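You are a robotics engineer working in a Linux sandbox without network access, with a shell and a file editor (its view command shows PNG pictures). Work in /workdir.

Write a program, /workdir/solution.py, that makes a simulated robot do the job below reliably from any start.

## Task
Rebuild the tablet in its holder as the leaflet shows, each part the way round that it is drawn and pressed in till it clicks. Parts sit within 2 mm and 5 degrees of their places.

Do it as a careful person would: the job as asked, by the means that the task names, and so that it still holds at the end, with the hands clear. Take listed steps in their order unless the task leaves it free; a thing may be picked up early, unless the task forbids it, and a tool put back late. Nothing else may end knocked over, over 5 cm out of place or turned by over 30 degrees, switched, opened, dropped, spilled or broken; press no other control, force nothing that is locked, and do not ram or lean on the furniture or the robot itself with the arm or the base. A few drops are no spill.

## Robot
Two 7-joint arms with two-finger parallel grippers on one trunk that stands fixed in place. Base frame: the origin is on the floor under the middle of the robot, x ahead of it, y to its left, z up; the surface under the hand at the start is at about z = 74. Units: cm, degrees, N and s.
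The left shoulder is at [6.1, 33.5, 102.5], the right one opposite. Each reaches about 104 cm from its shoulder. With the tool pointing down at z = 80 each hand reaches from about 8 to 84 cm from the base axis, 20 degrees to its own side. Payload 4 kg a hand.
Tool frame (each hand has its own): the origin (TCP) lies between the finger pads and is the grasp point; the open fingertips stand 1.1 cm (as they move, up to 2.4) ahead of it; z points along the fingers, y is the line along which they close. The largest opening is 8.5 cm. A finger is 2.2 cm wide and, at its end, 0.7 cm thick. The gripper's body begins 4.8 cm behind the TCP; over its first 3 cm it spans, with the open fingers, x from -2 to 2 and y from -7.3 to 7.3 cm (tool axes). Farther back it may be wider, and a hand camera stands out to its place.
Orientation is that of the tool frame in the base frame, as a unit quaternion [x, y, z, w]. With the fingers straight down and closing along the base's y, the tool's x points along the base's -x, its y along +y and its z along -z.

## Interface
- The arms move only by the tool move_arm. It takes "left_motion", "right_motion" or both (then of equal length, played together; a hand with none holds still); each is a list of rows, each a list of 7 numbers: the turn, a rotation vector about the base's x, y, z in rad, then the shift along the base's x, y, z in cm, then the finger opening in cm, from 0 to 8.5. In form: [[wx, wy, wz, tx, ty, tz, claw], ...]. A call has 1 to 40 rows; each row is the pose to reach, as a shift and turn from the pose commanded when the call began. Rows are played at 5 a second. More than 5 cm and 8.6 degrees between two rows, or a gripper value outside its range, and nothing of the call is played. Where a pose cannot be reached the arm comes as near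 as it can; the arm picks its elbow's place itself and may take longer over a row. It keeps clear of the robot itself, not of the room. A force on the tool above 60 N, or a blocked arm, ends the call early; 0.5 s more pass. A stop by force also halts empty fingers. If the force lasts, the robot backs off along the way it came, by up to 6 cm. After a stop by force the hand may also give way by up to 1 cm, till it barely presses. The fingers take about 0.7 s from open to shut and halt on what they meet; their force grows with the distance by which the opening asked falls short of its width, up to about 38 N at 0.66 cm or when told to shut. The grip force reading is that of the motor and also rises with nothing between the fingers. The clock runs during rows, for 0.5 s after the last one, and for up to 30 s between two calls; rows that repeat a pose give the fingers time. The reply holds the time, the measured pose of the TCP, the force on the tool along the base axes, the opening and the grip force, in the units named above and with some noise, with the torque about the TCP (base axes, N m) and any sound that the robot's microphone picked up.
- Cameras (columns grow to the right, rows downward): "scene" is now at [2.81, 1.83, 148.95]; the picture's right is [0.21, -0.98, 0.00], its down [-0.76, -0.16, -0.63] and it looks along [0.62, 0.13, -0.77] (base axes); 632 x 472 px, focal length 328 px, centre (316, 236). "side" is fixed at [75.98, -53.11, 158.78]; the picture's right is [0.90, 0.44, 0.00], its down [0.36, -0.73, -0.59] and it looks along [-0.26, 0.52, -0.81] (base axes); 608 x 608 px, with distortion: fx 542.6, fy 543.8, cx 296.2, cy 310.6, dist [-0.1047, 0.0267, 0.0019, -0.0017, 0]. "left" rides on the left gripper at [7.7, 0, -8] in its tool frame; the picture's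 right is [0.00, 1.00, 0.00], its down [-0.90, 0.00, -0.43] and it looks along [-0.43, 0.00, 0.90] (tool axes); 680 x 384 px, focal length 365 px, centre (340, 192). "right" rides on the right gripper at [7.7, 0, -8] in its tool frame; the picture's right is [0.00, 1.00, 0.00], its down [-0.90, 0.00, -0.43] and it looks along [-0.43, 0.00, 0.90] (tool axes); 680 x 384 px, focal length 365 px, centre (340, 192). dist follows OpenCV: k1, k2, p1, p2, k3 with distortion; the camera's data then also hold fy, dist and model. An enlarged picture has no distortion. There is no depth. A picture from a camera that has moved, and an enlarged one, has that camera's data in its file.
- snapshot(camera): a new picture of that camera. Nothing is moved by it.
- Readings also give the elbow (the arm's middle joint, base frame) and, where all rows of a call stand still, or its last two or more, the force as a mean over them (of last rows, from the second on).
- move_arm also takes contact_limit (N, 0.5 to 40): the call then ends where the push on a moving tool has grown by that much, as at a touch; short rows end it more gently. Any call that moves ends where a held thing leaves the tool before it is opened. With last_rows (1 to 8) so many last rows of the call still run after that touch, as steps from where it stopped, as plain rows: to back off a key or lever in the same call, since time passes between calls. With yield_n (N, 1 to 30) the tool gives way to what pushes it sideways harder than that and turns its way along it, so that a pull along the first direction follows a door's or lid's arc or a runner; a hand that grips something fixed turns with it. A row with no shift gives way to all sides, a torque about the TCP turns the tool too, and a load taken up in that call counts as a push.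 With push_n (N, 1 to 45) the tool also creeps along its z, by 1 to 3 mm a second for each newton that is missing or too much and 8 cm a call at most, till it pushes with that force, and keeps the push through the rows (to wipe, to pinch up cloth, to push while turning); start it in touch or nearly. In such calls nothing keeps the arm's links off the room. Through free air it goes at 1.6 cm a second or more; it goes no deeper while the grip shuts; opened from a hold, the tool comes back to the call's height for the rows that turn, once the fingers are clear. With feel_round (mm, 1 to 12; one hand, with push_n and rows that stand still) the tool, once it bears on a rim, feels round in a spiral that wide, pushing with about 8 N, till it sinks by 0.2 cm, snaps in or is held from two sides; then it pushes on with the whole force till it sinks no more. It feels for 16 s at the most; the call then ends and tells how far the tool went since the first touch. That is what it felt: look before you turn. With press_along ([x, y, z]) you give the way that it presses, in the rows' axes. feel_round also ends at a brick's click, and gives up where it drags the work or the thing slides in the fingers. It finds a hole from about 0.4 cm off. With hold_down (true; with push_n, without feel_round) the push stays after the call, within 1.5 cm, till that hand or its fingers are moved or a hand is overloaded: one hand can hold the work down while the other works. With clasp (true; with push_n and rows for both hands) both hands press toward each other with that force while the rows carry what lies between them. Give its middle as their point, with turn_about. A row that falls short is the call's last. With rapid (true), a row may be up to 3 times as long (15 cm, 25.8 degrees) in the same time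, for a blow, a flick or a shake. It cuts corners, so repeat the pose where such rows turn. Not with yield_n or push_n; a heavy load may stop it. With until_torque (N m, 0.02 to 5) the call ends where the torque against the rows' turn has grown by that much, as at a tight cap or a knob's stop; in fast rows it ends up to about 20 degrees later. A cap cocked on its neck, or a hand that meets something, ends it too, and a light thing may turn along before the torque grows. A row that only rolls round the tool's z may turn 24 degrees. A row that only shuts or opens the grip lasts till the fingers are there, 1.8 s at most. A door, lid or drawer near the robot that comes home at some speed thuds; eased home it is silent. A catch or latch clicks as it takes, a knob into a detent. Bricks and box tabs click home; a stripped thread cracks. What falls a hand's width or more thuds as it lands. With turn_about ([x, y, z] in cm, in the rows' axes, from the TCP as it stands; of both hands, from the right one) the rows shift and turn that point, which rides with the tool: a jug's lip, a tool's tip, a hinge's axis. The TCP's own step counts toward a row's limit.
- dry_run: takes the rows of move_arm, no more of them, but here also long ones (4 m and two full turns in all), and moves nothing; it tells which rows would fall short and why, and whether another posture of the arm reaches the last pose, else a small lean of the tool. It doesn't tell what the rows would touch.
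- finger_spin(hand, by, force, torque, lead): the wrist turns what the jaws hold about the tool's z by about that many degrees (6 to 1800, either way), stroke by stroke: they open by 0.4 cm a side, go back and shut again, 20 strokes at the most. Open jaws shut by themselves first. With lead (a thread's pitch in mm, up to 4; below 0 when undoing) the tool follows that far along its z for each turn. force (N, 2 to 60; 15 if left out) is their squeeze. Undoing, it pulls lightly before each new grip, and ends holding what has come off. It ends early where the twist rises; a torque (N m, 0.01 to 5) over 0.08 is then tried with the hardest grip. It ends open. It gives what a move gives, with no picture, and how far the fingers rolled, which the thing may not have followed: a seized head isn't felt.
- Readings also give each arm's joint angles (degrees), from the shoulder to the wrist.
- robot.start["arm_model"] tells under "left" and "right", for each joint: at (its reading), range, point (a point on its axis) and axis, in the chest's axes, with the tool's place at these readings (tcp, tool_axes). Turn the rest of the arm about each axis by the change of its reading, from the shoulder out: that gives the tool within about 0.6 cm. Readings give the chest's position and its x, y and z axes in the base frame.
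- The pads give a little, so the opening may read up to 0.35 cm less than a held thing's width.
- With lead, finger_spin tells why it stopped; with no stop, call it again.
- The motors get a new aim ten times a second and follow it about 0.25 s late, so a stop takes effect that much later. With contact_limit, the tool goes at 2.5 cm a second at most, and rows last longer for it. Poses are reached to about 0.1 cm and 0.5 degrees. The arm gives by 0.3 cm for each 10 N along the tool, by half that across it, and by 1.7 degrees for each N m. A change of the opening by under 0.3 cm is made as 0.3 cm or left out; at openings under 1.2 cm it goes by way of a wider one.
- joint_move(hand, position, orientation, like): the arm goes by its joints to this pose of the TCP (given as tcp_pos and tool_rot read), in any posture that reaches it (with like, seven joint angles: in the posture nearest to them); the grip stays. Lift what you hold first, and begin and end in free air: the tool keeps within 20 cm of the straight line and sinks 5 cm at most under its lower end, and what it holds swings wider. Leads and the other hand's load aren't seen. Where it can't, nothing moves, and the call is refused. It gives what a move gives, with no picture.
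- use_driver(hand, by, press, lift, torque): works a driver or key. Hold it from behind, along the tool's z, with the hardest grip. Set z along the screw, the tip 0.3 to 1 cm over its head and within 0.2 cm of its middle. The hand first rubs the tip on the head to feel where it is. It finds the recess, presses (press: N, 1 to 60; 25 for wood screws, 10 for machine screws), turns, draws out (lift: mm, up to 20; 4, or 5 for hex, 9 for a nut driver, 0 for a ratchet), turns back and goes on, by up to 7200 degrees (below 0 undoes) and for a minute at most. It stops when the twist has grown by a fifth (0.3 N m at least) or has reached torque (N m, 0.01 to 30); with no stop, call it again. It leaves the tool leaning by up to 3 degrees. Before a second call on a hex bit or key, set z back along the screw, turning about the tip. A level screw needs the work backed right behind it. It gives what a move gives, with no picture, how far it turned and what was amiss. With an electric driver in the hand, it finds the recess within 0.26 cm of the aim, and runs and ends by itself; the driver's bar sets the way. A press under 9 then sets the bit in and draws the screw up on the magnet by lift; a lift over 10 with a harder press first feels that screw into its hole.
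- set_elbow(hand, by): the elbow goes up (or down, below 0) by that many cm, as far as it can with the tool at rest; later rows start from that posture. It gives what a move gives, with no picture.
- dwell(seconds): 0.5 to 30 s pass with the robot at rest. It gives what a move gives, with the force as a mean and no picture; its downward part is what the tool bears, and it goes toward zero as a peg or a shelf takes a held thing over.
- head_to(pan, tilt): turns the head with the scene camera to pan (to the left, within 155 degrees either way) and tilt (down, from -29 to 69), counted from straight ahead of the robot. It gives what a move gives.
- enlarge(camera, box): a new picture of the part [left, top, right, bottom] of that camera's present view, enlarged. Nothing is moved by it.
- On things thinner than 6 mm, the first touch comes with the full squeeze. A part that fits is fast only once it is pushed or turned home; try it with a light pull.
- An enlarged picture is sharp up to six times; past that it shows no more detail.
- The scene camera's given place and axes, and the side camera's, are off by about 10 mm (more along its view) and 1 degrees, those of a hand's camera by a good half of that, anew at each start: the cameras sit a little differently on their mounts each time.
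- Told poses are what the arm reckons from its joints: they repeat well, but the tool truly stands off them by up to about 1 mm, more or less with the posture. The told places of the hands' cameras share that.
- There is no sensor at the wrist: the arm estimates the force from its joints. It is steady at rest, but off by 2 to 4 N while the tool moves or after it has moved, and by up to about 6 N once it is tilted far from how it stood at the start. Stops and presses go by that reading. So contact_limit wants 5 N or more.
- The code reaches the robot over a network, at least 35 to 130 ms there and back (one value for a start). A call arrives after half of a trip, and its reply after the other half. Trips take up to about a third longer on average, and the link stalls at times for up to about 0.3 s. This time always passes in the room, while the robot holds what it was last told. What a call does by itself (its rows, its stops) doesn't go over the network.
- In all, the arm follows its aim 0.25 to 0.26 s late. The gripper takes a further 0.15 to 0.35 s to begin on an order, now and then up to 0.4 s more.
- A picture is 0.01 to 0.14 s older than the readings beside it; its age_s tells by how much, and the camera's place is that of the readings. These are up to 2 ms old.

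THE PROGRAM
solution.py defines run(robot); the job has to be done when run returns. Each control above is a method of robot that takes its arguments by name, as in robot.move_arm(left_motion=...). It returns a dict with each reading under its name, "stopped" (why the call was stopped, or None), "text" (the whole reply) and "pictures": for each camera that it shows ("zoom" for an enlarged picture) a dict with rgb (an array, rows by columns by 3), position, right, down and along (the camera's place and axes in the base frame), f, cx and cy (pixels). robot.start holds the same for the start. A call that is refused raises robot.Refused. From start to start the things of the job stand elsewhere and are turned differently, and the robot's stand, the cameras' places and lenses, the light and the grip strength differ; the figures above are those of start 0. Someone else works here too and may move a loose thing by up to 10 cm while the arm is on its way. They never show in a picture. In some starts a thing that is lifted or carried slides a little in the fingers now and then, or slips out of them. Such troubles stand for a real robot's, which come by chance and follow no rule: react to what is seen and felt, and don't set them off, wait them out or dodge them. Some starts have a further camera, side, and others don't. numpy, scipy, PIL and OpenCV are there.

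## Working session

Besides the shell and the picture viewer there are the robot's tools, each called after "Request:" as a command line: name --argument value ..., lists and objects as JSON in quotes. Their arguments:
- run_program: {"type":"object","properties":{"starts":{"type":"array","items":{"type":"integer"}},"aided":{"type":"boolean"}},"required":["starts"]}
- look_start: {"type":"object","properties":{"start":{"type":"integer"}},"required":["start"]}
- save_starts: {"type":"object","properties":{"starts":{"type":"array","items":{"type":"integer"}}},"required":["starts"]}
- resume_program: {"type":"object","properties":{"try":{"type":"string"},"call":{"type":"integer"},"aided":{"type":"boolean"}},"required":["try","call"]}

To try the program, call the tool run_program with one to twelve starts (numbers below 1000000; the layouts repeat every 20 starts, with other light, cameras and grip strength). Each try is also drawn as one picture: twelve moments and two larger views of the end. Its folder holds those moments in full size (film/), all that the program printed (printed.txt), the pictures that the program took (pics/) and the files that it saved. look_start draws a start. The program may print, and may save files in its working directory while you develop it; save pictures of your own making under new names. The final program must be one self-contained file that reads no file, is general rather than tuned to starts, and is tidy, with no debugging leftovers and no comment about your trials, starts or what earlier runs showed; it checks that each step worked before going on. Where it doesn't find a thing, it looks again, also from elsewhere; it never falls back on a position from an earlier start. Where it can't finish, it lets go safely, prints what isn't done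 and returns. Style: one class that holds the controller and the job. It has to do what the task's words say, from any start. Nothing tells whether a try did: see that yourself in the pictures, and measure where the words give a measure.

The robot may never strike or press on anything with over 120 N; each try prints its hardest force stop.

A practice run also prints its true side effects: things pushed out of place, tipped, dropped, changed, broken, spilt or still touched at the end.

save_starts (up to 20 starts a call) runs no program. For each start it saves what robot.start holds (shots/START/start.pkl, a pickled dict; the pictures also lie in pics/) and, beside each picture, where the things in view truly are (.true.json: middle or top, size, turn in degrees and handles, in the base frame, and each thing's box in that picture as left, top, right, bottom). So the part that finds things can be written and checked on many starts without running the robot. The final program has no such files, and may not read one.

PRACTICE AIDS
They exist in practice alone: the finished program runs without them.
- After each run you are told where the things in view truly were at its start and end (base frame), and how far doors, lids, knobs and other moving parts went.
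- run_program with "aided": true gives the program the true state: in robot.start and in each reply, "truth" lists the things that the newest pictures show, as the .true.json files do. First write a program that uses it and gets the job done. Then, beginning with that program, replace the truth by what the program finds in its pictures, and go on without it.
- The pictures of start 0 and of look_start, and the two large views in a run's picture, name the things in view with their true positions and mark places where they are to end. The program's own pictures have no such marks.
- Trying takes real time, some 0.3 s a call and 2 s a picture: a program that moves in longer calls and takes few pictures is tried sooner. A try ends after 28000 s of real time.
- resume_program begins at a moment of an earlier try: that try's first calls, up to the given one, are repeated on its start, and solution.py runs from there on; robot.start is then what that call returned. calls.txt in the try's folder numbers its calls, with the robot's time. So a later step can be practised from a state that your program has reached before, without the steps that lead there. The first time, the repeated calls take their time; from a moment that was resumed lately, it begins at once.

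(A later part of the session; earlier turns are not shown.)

```bash
cd /workdir && grep "!! fit\|RECOG\|  lie\|changes" /tmp/mock15/log.txt | sed -E 's/ +/ /g' | cut -c1-130 | head -14
```

```text
 190.9 !! fit_part it slipped out of the fingers
 200.7 changes [(3.0, [59.4, -22.4]), (3.0, [64.6, -8.6])]
 203.5 lie UP 0.33 0.48 new 1.00 0 [64.4 -8.7 74.3 0. -0. -1. ]
 203.5 lie DOWN 0.68 1.07 new 1.00 0 [64.4 -8.7 74.1 0. 0. -1. ]
 203.5 lie DOWN 0.43 0.54 new 0.00 0 [ 65.9 -8.8 75.4 -34.9 1.9 0.6]
 203.5 lie EDGE 0.49 0.71 new 1.00 0 [64.4 -8.2 73.3 -0. -0. -0.9]
 203.5 lie EDGE 0.41 0.96 new 1.00 0 [66. -9.2 77.1 -0. 0. -0.1]
 203.5 lie UP 0.35 0.42 new 0.00 0 [ 64.2 -10.1 75.3 11. -21.4 -0.8]
 203.5 lie UP 0.35 0.42 new 0.00 0 [ 63.9 -10.1 75.9 10.9 32.1 4.1]
 203.5 RECOGNISE [64.67 -8.65 76.16] None truth []
 211.4 lie UP 0.37 0.47 new 0.00 0 [69.5 5.3 78. -0. 0. 0.8]
 211.4 lie DOWN 0.69 1.06 new 0.00 0 [69.4 5. 75.5 -0. -0. 0.5]
 211.4 lie DOWN 0.57 0.66 new 0.00 0 [66.6 2.2 75.3 7.2 -8. 0.8]
 211.4 lie EDGE 0.66 0.72 new 0.00 0 [69.2 4.4 79.3 -0. -0. -0. ]
```

Request:
run_program --starts '[49,50,51,52,53,54,55,56,57,58]'

```text
start 49: the program ran to its end; ended at 3060 s after 1861 calls; force stops 0; side effects: none; picture: runs/038_start49/film.png
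truly, at the start (base frame, cm): main board middle [72.7, 40.2, 75.7], turned -94.0 degrees; large camera middle [76.3, -7.1, 75.8], turned -96.0 degrees; small camera middle [70.0, -18.0, 75.8], turned -96.0 degrees; card reader middle [75.3, -23.9, 75.7], turned 0.0 degrees; vibration motor middle [64.8, -12.1, 75.7], turned -92.0 degrees; headphone socket middle [70.7, -6.8, 75.8], turned -91.0 degrees; charging board middle [64.4, -17.7, 75.7], turned -92.0 degrees; antenna module middle [76.0, -12.7, 75.7], turned -4.0 degrees; loudspeaker middle [65.1, -6.5, 75.8], turned -92.0 degrees; loudspeaker middle [64.1, -23.2, 75.8], turned -90.0 degrees; tablet battery middle [64.5, 45.6, 75.7], turned -93.0 degrees; tablet battery middle [63.8, 36.0, 75.7], turned -93.0 degrees; wide shield middle [75.6, -18.3, 75.7], turned -3.0 degrees; small shield middle [69.7, -23.6, 75.7], turned -96.0 degrees; back cover middle [95.9, -10.2, 77.0], turned -79.0 degrees; camera window middle [70.4, -12.4, 75.7], turned -96.0 degrees
truly, at the end (base frame, cm): main board middle [74.2, 12.8, 76.2], turned -90.0 degrees; large camera middle [74.4, 20.0, 76.3], turned -90.0 degrees; card reader middle [71.9, 20.0, 76.2], turned -90.0 degrees; vibration motor middle [69.5, 20.0, 76.2], turned -92.0 degrees; headphone socket middle [74.5, 3.6, 76.2], turned -90.0 degrees; charging board middle [71.6, 3.8, 76.2], turned -90.0 degrees; antenna module middle [69.1, 4.0, 76.2], turned -90.0 degrees; loudspeaker middle [65.1, -6.5, 75.8], turned -92.0 degrees; loudspeaker middle [66.2, 20.0, 76.3], turned -90.0 degrees; tablet battery middle [64.5, 45.6, 75.7], turned -93.0 degrees; tablet battery middle [63.8, 36.0, 75.7], turned -93.0 degrees; wide shield middle [74.2, 15.4, 76.3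], turned -90.0 degrees; small shield middle [74.2, 11.4, 76.3], turned -90.0 degrees; back cover middle [95.9, -10.2, 77.0], turned -79.0 degrees; camera window middle [70.4, -12.4, 75.7], turned -96.0 degrees; stand plate middle [55.7, 41.4, 75.7], turned -93.0 degrees
loudspeaker: it does not sit right in its place
loudspeaker: it does not click in
loudspeaker: it does not click in
loudspeaker: it does not click in
loudspeaker: it does not click in
loudspeaker: it does not click in
loudspeaker: it does not click in
loudspeaker: it does not click in
loudspeaker: it does not click in
loudspeaker: it does not click in
loudspeaker: it does not click in
loudspeaker: it does not click in
loudspeaker: it does not click in
loudspeaker: it does not click in
loudspeaker: it does not click in
loudspeaker: it does not click in
loudspeaker: it does not click in
loudspeaker: it does not click in
loudspeaker: it does not click in
loudspeaker: it does not click in
loudspeaker: it does not click in
loudspeaker: it does not click in
loudspeaker: it does not click in
loudspeaker: it does not click in
Not fitted: loudspeaker, loudspeaker, battery, battery, back cover, white plate, camera window

start 50: the program ran to its end; ended at 1052 s after 748 calls; force stops 0; side effects: none; picture: runs/038_start50/film.png
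truly, at the start (base frame, cm): main board middle [73.3, 40.0, 75.7], turned -84.0 degrees; large camera middle [60.0, -6.9, 75.8], turned -70.0 degrees; small camera middle [59.1, -19.4, 75.8], turned -71.0 degrees; card reader middle [66.4, -22.5, 75.7], turned 25.0 degrees; vibration motor middle [51.8, -16.3, 75.7], turned -66.0 degrees; headphone socket middle [54.9, -9.0, 75.8], turned -65.0 degrees; charging board middle [53.9, -21.5, 75.7], turned -66.0 degrees; antenna module middle [62.2, -12.1, 75.7], turned 22.0 degrees; loudspeaker middle [49.7, -11.1, 75.8], turned -67.0 degrees; loudspeaker middle [56.0, -26.7, 75.8], turned -65.0 degrees; tablet battery middle [64.2, 43.9, 75.7], turned -83.0 degrees; tablet battery middle [65.2, 34.4, 75.7], turned -83.0 degrees; wide shield middle [64.3, -17.3, 75.7], turned 23.0 degrees; small shield middle [61.2, -24.6, 75.7], turned -71.0 degrees; back cover middle [83.3, -9.5, 77.0], turned -85.0 degrees; camera window middle [57.0, -14.2, 75.7], turned -70.0 degrees
truly, at the end (base frame, cm): main board middle [64.2, 12.8, 76.2], turned -90.0 degrees; large camera middle [64.4, 20.0, 76.3], turned -91.0 degrees; small camera middle [64.5, 6.0, 76.2], turned -91.0 degrees; card reader middle [61.9, 20.0, 76.2], turned -91.0 degrees; vibration motor middle [59.5, 20.0, 76.2], turned -62.0 degrees; headphone socket middle [64.5, 3.6, 76.2], turned -90.0 degrees; charging board middle [61.6, 3.8, 76.2], turned -89.0 degrees; antenna module middle [59.1, 4.0, 76.2], turned -91.0 degrees; loudspeaker middle [56.2, 4.0, 76.3], turned -90.0 degrees; loudspeaker middle [56.2, 20.0, 76.3], turned -90.0 degrees; tablet battery middle [58.5, 8.9, 76.2], turned -90.0 degrees; tablet battery middle [58.5, 15.1, 76.2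], turned -90.0 degrees; wide shield middle [64.2, 15.4, 76.3], turned -90.0 degrees; small shield middle [64.2, 11.4, 76.3], turned -90.0 degrees; back cover middle [60.0, 12.0, 76.6], turned -90.0 degrees; camera window middle [64.4, 20.0, 77.0], turned -91.0 degrees
The tablet is rebuilt.

start 51: the program ran to its end; ended at 925 s after 723 calls; force stops 0; side effects: none; picture: runs/038_start51/film.png
truly, at the start (base frame, cm): main board middle [64.4, 24.7, 75.7], turned -105.0 degrees; large camera middle [67.7, -22.2, 75.8], turned -93.0 degrees; small camera middle [62.0, -33.3, 75.8], turned -94.0 degrees; card reader middle [67.5, -39.0, 75.7], turned 3.0 degrees; vibration motor middle [56.4, -27.7, 75.7], turned -89.0 degrees; headphone socket middle [62.1, -22.1, 75.8], turned -88.0 degrees; charging board middle [56.4, -33.3, 75.7], turned -89.0 degrees; antenna module middle [67.6, -27.8, 75.7], turned -1.0 degrees; loudspeaker middle [56.5, -22.1, 75.8], turned -90.0 degrees; loudspeaker middle [56.3, -38.9, 75.8], turned -87.0 degrees; tablet battery middle [57.4, 31.6, 75.7], turned -104.0 degrees; tablet battery middle [54.8, 22.3, 75.7], turned -104.0 degrees; wide shield middle [67.6, -33.4, 75.7], turned 0.0 degrees; small shield middle [61.9, -38.9, 75.7], turned -94.0 degrees; back cover middle [81.3, -29.4, 77.0], turned -100.0 degrees; camera window middle [62.0, -27.7, 75.7], turned -93.0 degrees
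truly, at the end (base frame, cm): main board middle [64.2, -2.1, 76.2], turned -90.0 degrees; large camera middle [64.4, 5.1, 76.3], turned -90.0 degrees; small camera middle [64.5, -8.9, 76.2], turned -90.0 degrees; card reader middle [61.9, 5.1, 76.2], turned -90.0 degrees; vibration motor middle [59.5, 5.1, 76.2], turned -89.0 degrees; headphone socket middle [64.5, -11.3, 76.2], turned -90.0 degrees; charging board middle [61.6, -11.1, 76.2], turned -91.0 degrees; antenna module middle [59.1, -10.9, 76.2], turned -90.0 degrees; loudspeaker middle [56.2, -10.9, 76.3], turned -90.0 degrees; loudspeaker middle [56.2, 5.1, 76.3], turned -90.0 degrees; wide shield middle [64.2, 0.5, 76.3], turned -90.0 degrees; small shield middle [64.2, -3.5, 76.3], turned -90.0 degrees; back cover middle [60.0, -2.9, 76.6], turned -90.0 degrees; camera window middle [64.4, 5.1, 77.0], turned -90.0 degrees; stand plate middle [57.8, -3.0, 77.0], turned -90.0 degrees; parts board middle [56.5, 26.8, 74.7], turned -105.0 degrees
The tablet is rebuilt.

start 52: the program ran to its end; ended at 936 s after 723 calls; force stops 0; side effects: none; picture: runs/038_start52/film.png
truly, at the start (base frame, cm): main board middle [74.3, 28.1, 75.7], turned -87.0 degrees; large camera middle [57.4, -20.4, 75.8], turned -100.0 degrees; small camera middle [50.5, -30.8, 75.8], turned -100.0 degrees; card reader middle [55.3, -37.1, 75.7], turned -4.0 degrees; vibration motor middle [45.6, -24.6, 75.7], turned -96.0 degrees; headphone socket middle [51.9, -19.7, 75.8], turned -95.0 degrees; charging board middle [44.9, -30.1, 75.7], turned -96.0 degrees; antenna module middle [56.7, -26.0, 75.7], turned -8.0 degrees; loudspeaker middle [46.3, -19.0, 75.8], turned -96.0 degrees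; loudspeaker middle [44.2, -35.7, 75.8], turned -94.0 degrees; tablet battery middle [65.5, 32.5, 75.7], turned -86.0 degrees; tablet battery middle [66.0, 22.9, 75.7], turned -86.0 degrees; wide shield middle [56.0, -31.5, 75.7], turned -7.0 degrees; small shield middle [49.8, -36.4, 75.7], turned -100.0 degrees; back cover middle [73.9, -28.3, 77.0], turned -114.0 degrees; camera window middle [51.2, -25.3, 75.7], turned -100.0 degrees
truly, at the end (base frame, cm): main board middle [64.2, 2.8, 76.2], turned -90.0 degrees; large camera middle [64.4, 10.0, 76.3], turned -89.0 degrees; small camera middle [64.5, -4.0, 76.2], turned -90.0 degrees; card reader middle [61.9, 10.0, 76.2], turned -89.0 degrees; vibration motor middle [59.5, 10.0, 76.2], turned -98.0 degrees; headphone socket middle [64.5, -6.4, 76.2], turned -91.0 degrees; charging board middle [61.6, -6.2, 76.2], turned -89.0 degrees; antenna module middle [59.1, -6.0, 76.2], turned -90.0 degrees; loudspeaker middle [56.2, 10.0, 76.3], turned -89.0 degrees; loudspeaker middle [56.2, -6.0, 76.3], turned -90.0 degrees; tablet battery middle [58.5, -1.1, 76.2], turned -90.0 degrees; tablet battery middle [58.5, 5.1, 76.2], turned -90.0 degrees; wide shield middle [64.2, 5.4, 76.3], turned -90.0 degrees; small shield middle [64.2, 1.4, 76.3], turned -90.0 degrees; back cover middle [60.0, 2.0, 76.6], turned -90.0 degrees; camera window middle [64.4, 10.0, 77.0], turned -89.0 degrees
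The tablet is rebuilt.

start 53: the program ran to its end; ended at 1159 s after 846 calls; force stops 0; side effects: none; picture: runs/038_start53/film.png
truly, at the start (base frame, cm): main board middle [78.6, 41.5, 75.7], turned -62.0 degrees; large camera middle [71.8, -17.2, 75.8], turned -114.0 degrees; small camera middle [62.6, -25.7, 75.8], turned -114.0 degrees; card reader middle [65.8, -32.9, 75.7], turned -18.0 degrees; vibration motor middle [59.4, -18.5, 75.7], turned -109.0 degrees; headphone socket middle [66.6, -15.2, 75.8], turned -108.0 degrees; charging board middle [57.4, -23.7, 75.7], turned -109.0 degrees; antenna module middle [69.8, -22.5, 75.7], turned -21.0 degrees; loudspeaker middle [61.4, -13.2, 75.8], turned -110.0 degrees; loudspeaker middle [55.4, -28.9, 75.8], turned -108.0 degrees; tablet battery middle [68.7, 41.8, 75.7], turned -61.0 degrees; tablet battery middle [73.2, 33.3, 75.7], turned -61.0 degrees; wide shield middle [67.8, -27.7, 75.7], turned -20.0 degrees; small shield middle [60.6, -30.9, 75.7], turned -114.0 degrees; back cover middle [91.7, -22.3, 77.0], turned -75.0 degrees; camera window middle [64.6, -20.5, 75.7], turned -113.0 degrees
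truly, at the end (base frame, cm): main board middle [74.2, 7.8, 76.2], turned -90.0 degrees; large camera middle [74.4, 15.0, 76.3], turned -90.0 degrees; small camera middle [74.5, 1.0, 76.2], turned -90.0 degrees; card reader middle [71.9, 15.0, 76.2], turned -89.0 degrees; vibration motor middle [69.5, 15.0, 76.2], turned -108.0 degrees; headphone socket middle [74.5, -1.4, 76.2], turned -91.0 degrees; charging board middle [71.6, -1.2, 76.2], turned -91.0 degrees; antenna module middle [69.1, -1.0, 76.2], turned -90.0 degrees; loudspeaker middle [66.2, -1.0, 76.3], turned -91.0 degrees; loudspeaker middle [66.2, 15.0, 76.3], turned -90.0 degrees; tablet battery middle [68.5, 3.9, 76.2], turned -90.0 degrees; tablet battery middle [68.5, 10.1, 76.2], turned -90.0 degrees; wide shield middle [74.2, 10.4, 76.3], turned -90.0 degrees; small shield middle [74.2, 6.4, 76.3], turned -90.0 degrees; back cover middle [70.0, 7.0, 76.6], turned -90.0 degrees; camera window middle [74.5, 15.0, 77.0], turned -88.0 degrees
main board: the left arm stopped: stopped in row 15 (left hand): the held thing left the tool; the commanded pose is now the measured one
wide shield: the right arm stopped: stopped in row 11 (right hand): the held thing left the tool; the commanded pose is now the measured one
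wide shield: the grip missed it
The tablet is rebuilt.

start 54: the program ran to its end; ended at 901 s after 704 calls; force stops 0; side effects: none; picture: runs/038_start54/film.png
truly, at the start (base frame, cm): main board middle [63.0, 27.6, 75.7], turned -84.0 degrees; large camera middle [65.4, -27.2, 75.8], turned -119.0 degrees; small camera middle [55.4, -34.8, 75.8], turned -119.0 degrees; card reader middle [58.0, -42.3, 75.7], turned -23.0 degrees; vibration motor middle [52.9, -27.3, 75.7], turned -114.0 degrees; headphone socket middle [60.4, -24.8, 75.8], turned -113.0 degrees; charging board middle [50.4, -32.4, 75.7], turned -114.0 degrees; antenna module middle [62.9, -32.3, 75.7], turned -26.0 degrees; loudspeaker middle [55.3, -22.3, 75.8], turned -115.0 degrees; loudspeaker middle [48.0, -37.4, 75.8], turned -113.0 degrees; tablet battery middle [53.9, 31.4, 75.7], turned -82.0 degrees; tablet battery middle [55.0, 21.9, 75.7], turned -82.0 degrees; wide shield middle [60.5, -37.3, 75.7], turned -25.0 degrees; small shield middle [53.0, -39.9, 75.7], turned -119.0 degrees; back cover middle [80.2, -29.2, 77.0], turned -99.0 degrees; camera window middle [57.9, -29.8, 75.7], turned -118.0 degrees
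truly, at the end (base frame, cm): main board middle [64.2, -2.1, 76.2], turned -90.0 degrees; large camera middle [64.4, 5.1, 76.3], turned -90.0 degrees; small camera middle [64.5, -8.9, 76.2], turned -91.0 degrees; card reader middle [61.9, 5.1, 76.2], turned -90.0 degrees; vibration motor middle [59.5, 5.1, 76.2], turned -118.0 degrees; headphone socket middle [64.5, -11.3, 76.2], turned -90.0 degrees; charging board middle [61.6, -11.1, 76.2], turned -90.0 degrees; antenna module middle [59.1, -10.9, 76.2], turned -91.0 degrees; loudspeaker middle [56.2, 5.1, 76.3], turned -90.0 degrees; loudspeaker middle [56.2, -10.9, 76.3], turned -90.0 degrees; tablet battery middle [58.5, -6.0, 76.2], turned -90.0 degrees; tablet battery middle [58.5, 0.2, 76.2], turned -90.0 degrees; wide shield middle [64.2, 0.5, 76.3], turned -90.0 degrees; small shield middle [64.2, -3.5, 76.3], turned -90.0 degrees; back cover middle [60.0, -2.9, 76.6], turned -90.0 degrees; camera window middle [64.4, 5.1, 77.0], turned -91.0 degrees
The tablet is rebuilt.

start 55: the program ran to its end; ended at 1025 s after 769 calls; force stops 0; side effects: none; picture: runs/038_start55/film.png
truly, at the start (base frame, cm): main board middle [78.3, 28.2, 75.7], turned -93.0 degrees; large camera middle [59.5, -22.3, 75.8], turned -92.0 degrees; small camera middle [54.1, -33.6, 75.8], turned -92.0 degrees; card reader middle [59.8, -39.1, 75.7], turned 4.0 degrees; vibration motor middle [48.4, -28.1, 75.7], turned -87.0 degrees; headphone socket middle [53.9, -22.4, 75.8], turned -86.0 degrees; charging board middle [48.5, -33.7, 75.7], turned -87.0 degrees; antenna module middle [59.6, -27.9, 75.7], turned 1.0 degrees; loudspeaker middle [48.3, -22.5, 75.8], turned -88.0 degrees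; loudspeaker middle [48.6, -39.3, 75.8], turned -86.0 degrees; tablet battery middle [70.0, 33.6, 75.7], turned -92.0 degrees; tablet battery middle [69.4, 24.0, 75.7], turned -92.0 degrees; wide shield middle [59.7, -33.5, 75.7], turned 2.0 degrees; small shield middle [54.2, -39.2, 75.7], turned -92.0 degrees; back cover middle [83.5, -34.7, 77.0], turned -63.0 degrees; camera window middle [54.0, -28.0, 75.7], turned -91.0 degrees
truly, at the end (base frame, cm): main board middle [69.2, -2.1, 76.2], turned -90.0 degrees; large camera middle [69.4, 5.1, 76.3], turned -91.0 degrees; small camera middle [69.5, -8.9, 76.2], turned -90.0 degrees; card reader middle [66.9, 5.1, 76.2], turned -91.0 degrees; vibration motor middle [64.5, 5.0, 76.2], turned -86.0 degrees; headphone socket middle [69.5, -11.3, 76.2], turned -89.0 degrees; charging board middle [66.6, -11.1, 76.2], turned -92.0 degrees; antenna module middle [64.1, -11.0, 76.2], turned -89.0 degrees; loudspeaker middle [61.2, -11.0, 76.3], turned -90.0 degrees; loudspeaker middle [61.2, 5.0, 76.3], turned -90.0 degrees; tablet battery middle [63.5, -6.1, 76.2], turned -90.0 degrees; tablet battery middle [63.5, 0.1, 76.2], turned -90.0 degrees; wide shield middle [69.2, 0.5, 76.3], turned -90.0 degrees; small shield middle [69.2, -3.5, 76.3], turned -90.0 degrees; back cover middle [65.0, -3.0, 76.6], turned -90.0 degrees; camera window middle [54.0, -28.0, 75.7], turned -91.0 degrees
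back cover: it does not sit right in its place
back cover: it does not sit right in its place
back cover: it does not sit right in its place
back cover: it does not sit right in its place
back cover: it does not sit right in its place
back cover: it does not sit right in its place
back cover: it does not sit right in its place
back cover: it does not sit right in its place
back cover: it does not sit right in its place
back cover: it does not sit right in its place
back cover: it does not sit right in its place
back cover: it does not sit right in its place
back cover: it does not sit right in its place
back cover: it does not sit right in its place
back cover: it does not sit right in its place
back cover: it does not sit right in its place
back cover: it does not sit right in its place
back cover: it does not sit right in its place
back cover: it does not sit right in its place
back cover: it does not sit right in its place
back cover: it does not sit right in its place
back cover: it does not sit right in its place
back cover: it does not sit right in its place
back cover: it does not sit right in its place
Not fitted: back cover, white plate, camera window

start 56: the program ran to its end; ended at 975 s after 721 calls; force stops 0; side effects: none; picture: runs/038_start56/film.png
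truly, at the start (base frame, cm): main board middle [62.3, 39.1, 75.7], turned -101.0 degrees; large camera middle [59.4, -9.0, 75.8], turned -110.0 degrees; small camera middle [50.8, -18.1, 75.8], turned -110.0 degrees; card reader middle [54.5, -25.1, 75.7], turned -14.0 degrees; vibration motor middle [47.1, -11.1, 75.7], turned -105.0 degrees; headphone socket middle [54.0, -7.4, 75.8], turned -104.0 degrees; charging board middle [45.4, -16.5, 75.7], turned -105.0 degrees; antenna module middle [57.8, -14.4, 75.7], turned -17.0 degrees; loudspeaker middle [48.7, -5.7, 75.8], turned -106.0 degrees; loudspeaker middle [43.8, -21.8, 75.8], turned -104.0 degrees; tablet battery middle [54.8, 45.5, 75.7], turned -100.0 degrees; tablet battery middle [52.9, 36.1, 75.7], turned -100.0 degrees; wide shield middle [56.1, -19.7, 75.7], turned -16.0 degrees; small shield middle [49.1, -23.5, 75.7], turned -110.0 degrees; back cover middle [71.1, -23.8, 77.0], turned -89.0 degrees; camera window middle [52.4, -12.7, 75.7], turned -109.0 degrees
truly, at the end (base frame, cm): main board middle [64.2, 12.8, 76.2], turned -90.0 degrees; large camera middle [64.4, 20.0, 76.3], turned -90.0 degrees; small camera middle [64.5, 6.0, 76.2], turned -89.0 degrees; card reader middle [61.9, 20.0, 76.2], turned -90.0 degrees; vibration motor middle [59.5, 20.1, 76.2], turned -103.0 degrees; headphone socket middle [64.5, 3.6, 76.2], turned -90.0 degrees; charging board middle [61.6, 3.8, 76.2], turned -89.0 degrees; antenna module middle [59.1, 4.1, 76.2], turned -90.0 degrees; loudspeaker middle [56.2, 20.1, 76.3], turned -90.0 degrees; loudspeaker middle [56.2, 4.1, 76.3], turned -90.0 degrees; wide shield middle [64.2, 15.4, 76.3], turned -90.0 degrees; small shield middle [64.2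, 11.4, 76.3], turned -90.0 degrees; back cover middle [60.0, 12.1, 76.6], turned -90.0 degrees; camera window middle [64.4, 20.0, 77.0], turned -90.0 degrees; stand plate middle [57.8, 12.1, 77.0], turned -90.0 degrees; parts board middle [54.2, 40.8, 74.7], turned -102.0 degrees
The tablet is rebuilt.

start 57: the program ran to its end; ended at 1027 s after 757 calls; force stops 0; side effects: none; picture: runs/038_start57/film.png
truly, at the start (base frame, cm): main board middle [63.4, 33.2, 75.7], turned -102.0 degrees; large camera middle [65.9, -15.3, 75.8], turned -126.0 degrees; small camera middle [55.1, -21.6, 75.8], turned -126.0 degrees; card reader middle [56.7, -29.3, 75.7], turned -30.0 degrees; vibration motor middle [53.4, -13.9, 75.7], turned -121.0 degrees; headphone socket middle [61.2, -12.2, 75.8], turned -120.0 degrees; charging board middle [50.4, -18.5, 75.7], turned -121.0 degrees; antenna module middle [62.8, -20.0, 75.7], turned -34.0 degrees; loudspeaker middle [56.5, -9.2, 75.8], turned -122.0 degrees; loudspeaker middle [47.3, -23.2, 75.8], turned -120.0 degrees; tablet battery middle [56.1, 39.8, 75.7], turned -101.0 degrees; tablet battery middle [54.0, 30.4, 75.7], turned -101.0 degrees; wide shield middle [59.8, -24.6, 75.7], turned -32.0 degrees; small shield middle [52.0, -26.3, 75.7], turned -126.0 degrees; back cover middle [79.1, -18.5, 77.0], turned -92.0 degrees; camera window middle [58.1, -16.9, 75.7], turned -126.0 degrees
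truly, at the end (base frame, cm): main board middle [69.2, 7.8, 76.2], turned -90.0 degrees; large camera middle [69.4, 15.0, 76.3], turned -90.0 degrees; small camera middle [69.5, 1.0, 76.2], turned -91.0 degrees; card reader middle [66.9, 15.0, 76.2], turned -90.0 degrees; vibration motor middle [64.5, 15.1, 76.2], turned -121.0 degrees; headphone socket middle [69.5, -1.4, 76.2], turned -92.0 degrees; charging board middle [66.6, -1.2, 76.2], turned -90.0 degrees; antenna module middle [64.1, -0.9, 76.2], turned -90.0 degrees; loudspeaker middle [61.2, -0.9, 76.3], turned -90.0 degrees; loudspeaker middle [61.2, 15.1, 76.3], turned -90.0 degrees; tablet battery middle [63.5, 4.0, 76.2], turned -90.0 degrees; tablet battery middle [63.6, 10.1, 76.3], turned -91.0 degrees; wide shield middle [69.2, 10.4, 76.3], turned -90.0 degrees; small shield middle [69.2, 6.4, 76.3], turned -90.0 degrees; back cover middle [65.0, 7.0, 76.6], turned -90.0 degrees; camera window middle [69.4, 15.0, 77.0], turned -89.0 degrees
The tablet is rebuilt.

start 58: the program ran to its end; ended at 987 s after 724 calls; force stops 0; side effects: none; picture: runs/038_start58/film.png
truly, at the start (base frame, cm): main board middle [69.4, 29.7, 75.7], turned -98.0 degrees; large camera middle [67.1, -20.5, 75.8], turned -91.0 degrees; small camera middle [61.8, -31.9, 75.8], turned -91.0 degrees; card reader middle [67.5, -37.3, 75.7], turned 5.0 degrees; vibration motor middle [56.0, -26.5, 75.7], turned -87.0 degrees; headphone socket middle [61.5, -20.7, 75.8], turned -86.0 degrees; charging board middle [56.2, -32.0, 75.7], turned -87.0 degrees; antenna module middle [67.2, -26.1, 75.7], turned 1.0 degrees; loudspeaker middle [55.9, -20.9, 75.8], turned -87.0 degrees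; loudspeaker middle [56.3, -37.6, 75.8], turned -85.0 degrees; tablet battery middle [61.5, 35.7, 75.7], turned -97.0 degrees; tablet battery middle [60.2, 26.2, 75.7], turned -97.0 degrees; wide shield middle [67.4, -31.7, 75.7], turned 2.0 degrees; small shield middle [61.9, -37.5, 75.7], turned -91.0 degrees; back cover middle [80.5, -29.5, 77.0], turned -79.0 degrees; camera window middle [61.6, -26.3, 75.7], turned -91.0 degrees
truly, at the end (base frame, cm): main board middle [64.2, 2.8, 76.2], turned -90.0 degrees; large camera middle [64.4, 10.0, 76.3], turned -90.0 degrees; small camera middle [64.5, -4.0, 76.2], turned -95.0 degrees; card reader middle [61.9, 10.0, 76.2], turned -91.0 degrees; vibration motor middle [59.5, 10.0, 76.2], turned -89.0 degrees; headphone socket middle [64.5, -6.4, 76.2], turned -90.0 degrees; charging board middle [61.6, -6.2, 76.2], turned -89.0 degrees; antenna module middle [59.1, -6.0, 76.2], turned -90.0 degrees; loudspeaker middle [56.2, -6.0, 76.3], turned -90.0 degrees; loudspeaker middle [56.2, 10.0, 76.3], turned -90.0 degrees; tablet battery middle [58.5, -1.1, 76.2], turned -90.0 degrees; wide shield middle [64.2, 5.4, 76.3], turned -90.0 degrees; small shield middle [64.2, 1.4, 76.3], turned -90.0 degrees; back cover middle [60.0, 2.0, 76.6], turned -90.0 degrees; camera window middle [64.5, 10.0, 77.0], turned -89.0 degrees; stand plate middle [57.8, 2.0, 77.0], turned -90.0 degrees
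The tablet is rebuilt.
```

```bash
cd /workdir && ls && wc -l src/*
```

```text
dev
pics
runs
shots
solution.py
src
start0
   81 src/a_models.py
  309 src/b_vision.py
  115 src/b_zparts.py
  978 src/c_job.py
 1483 total
```

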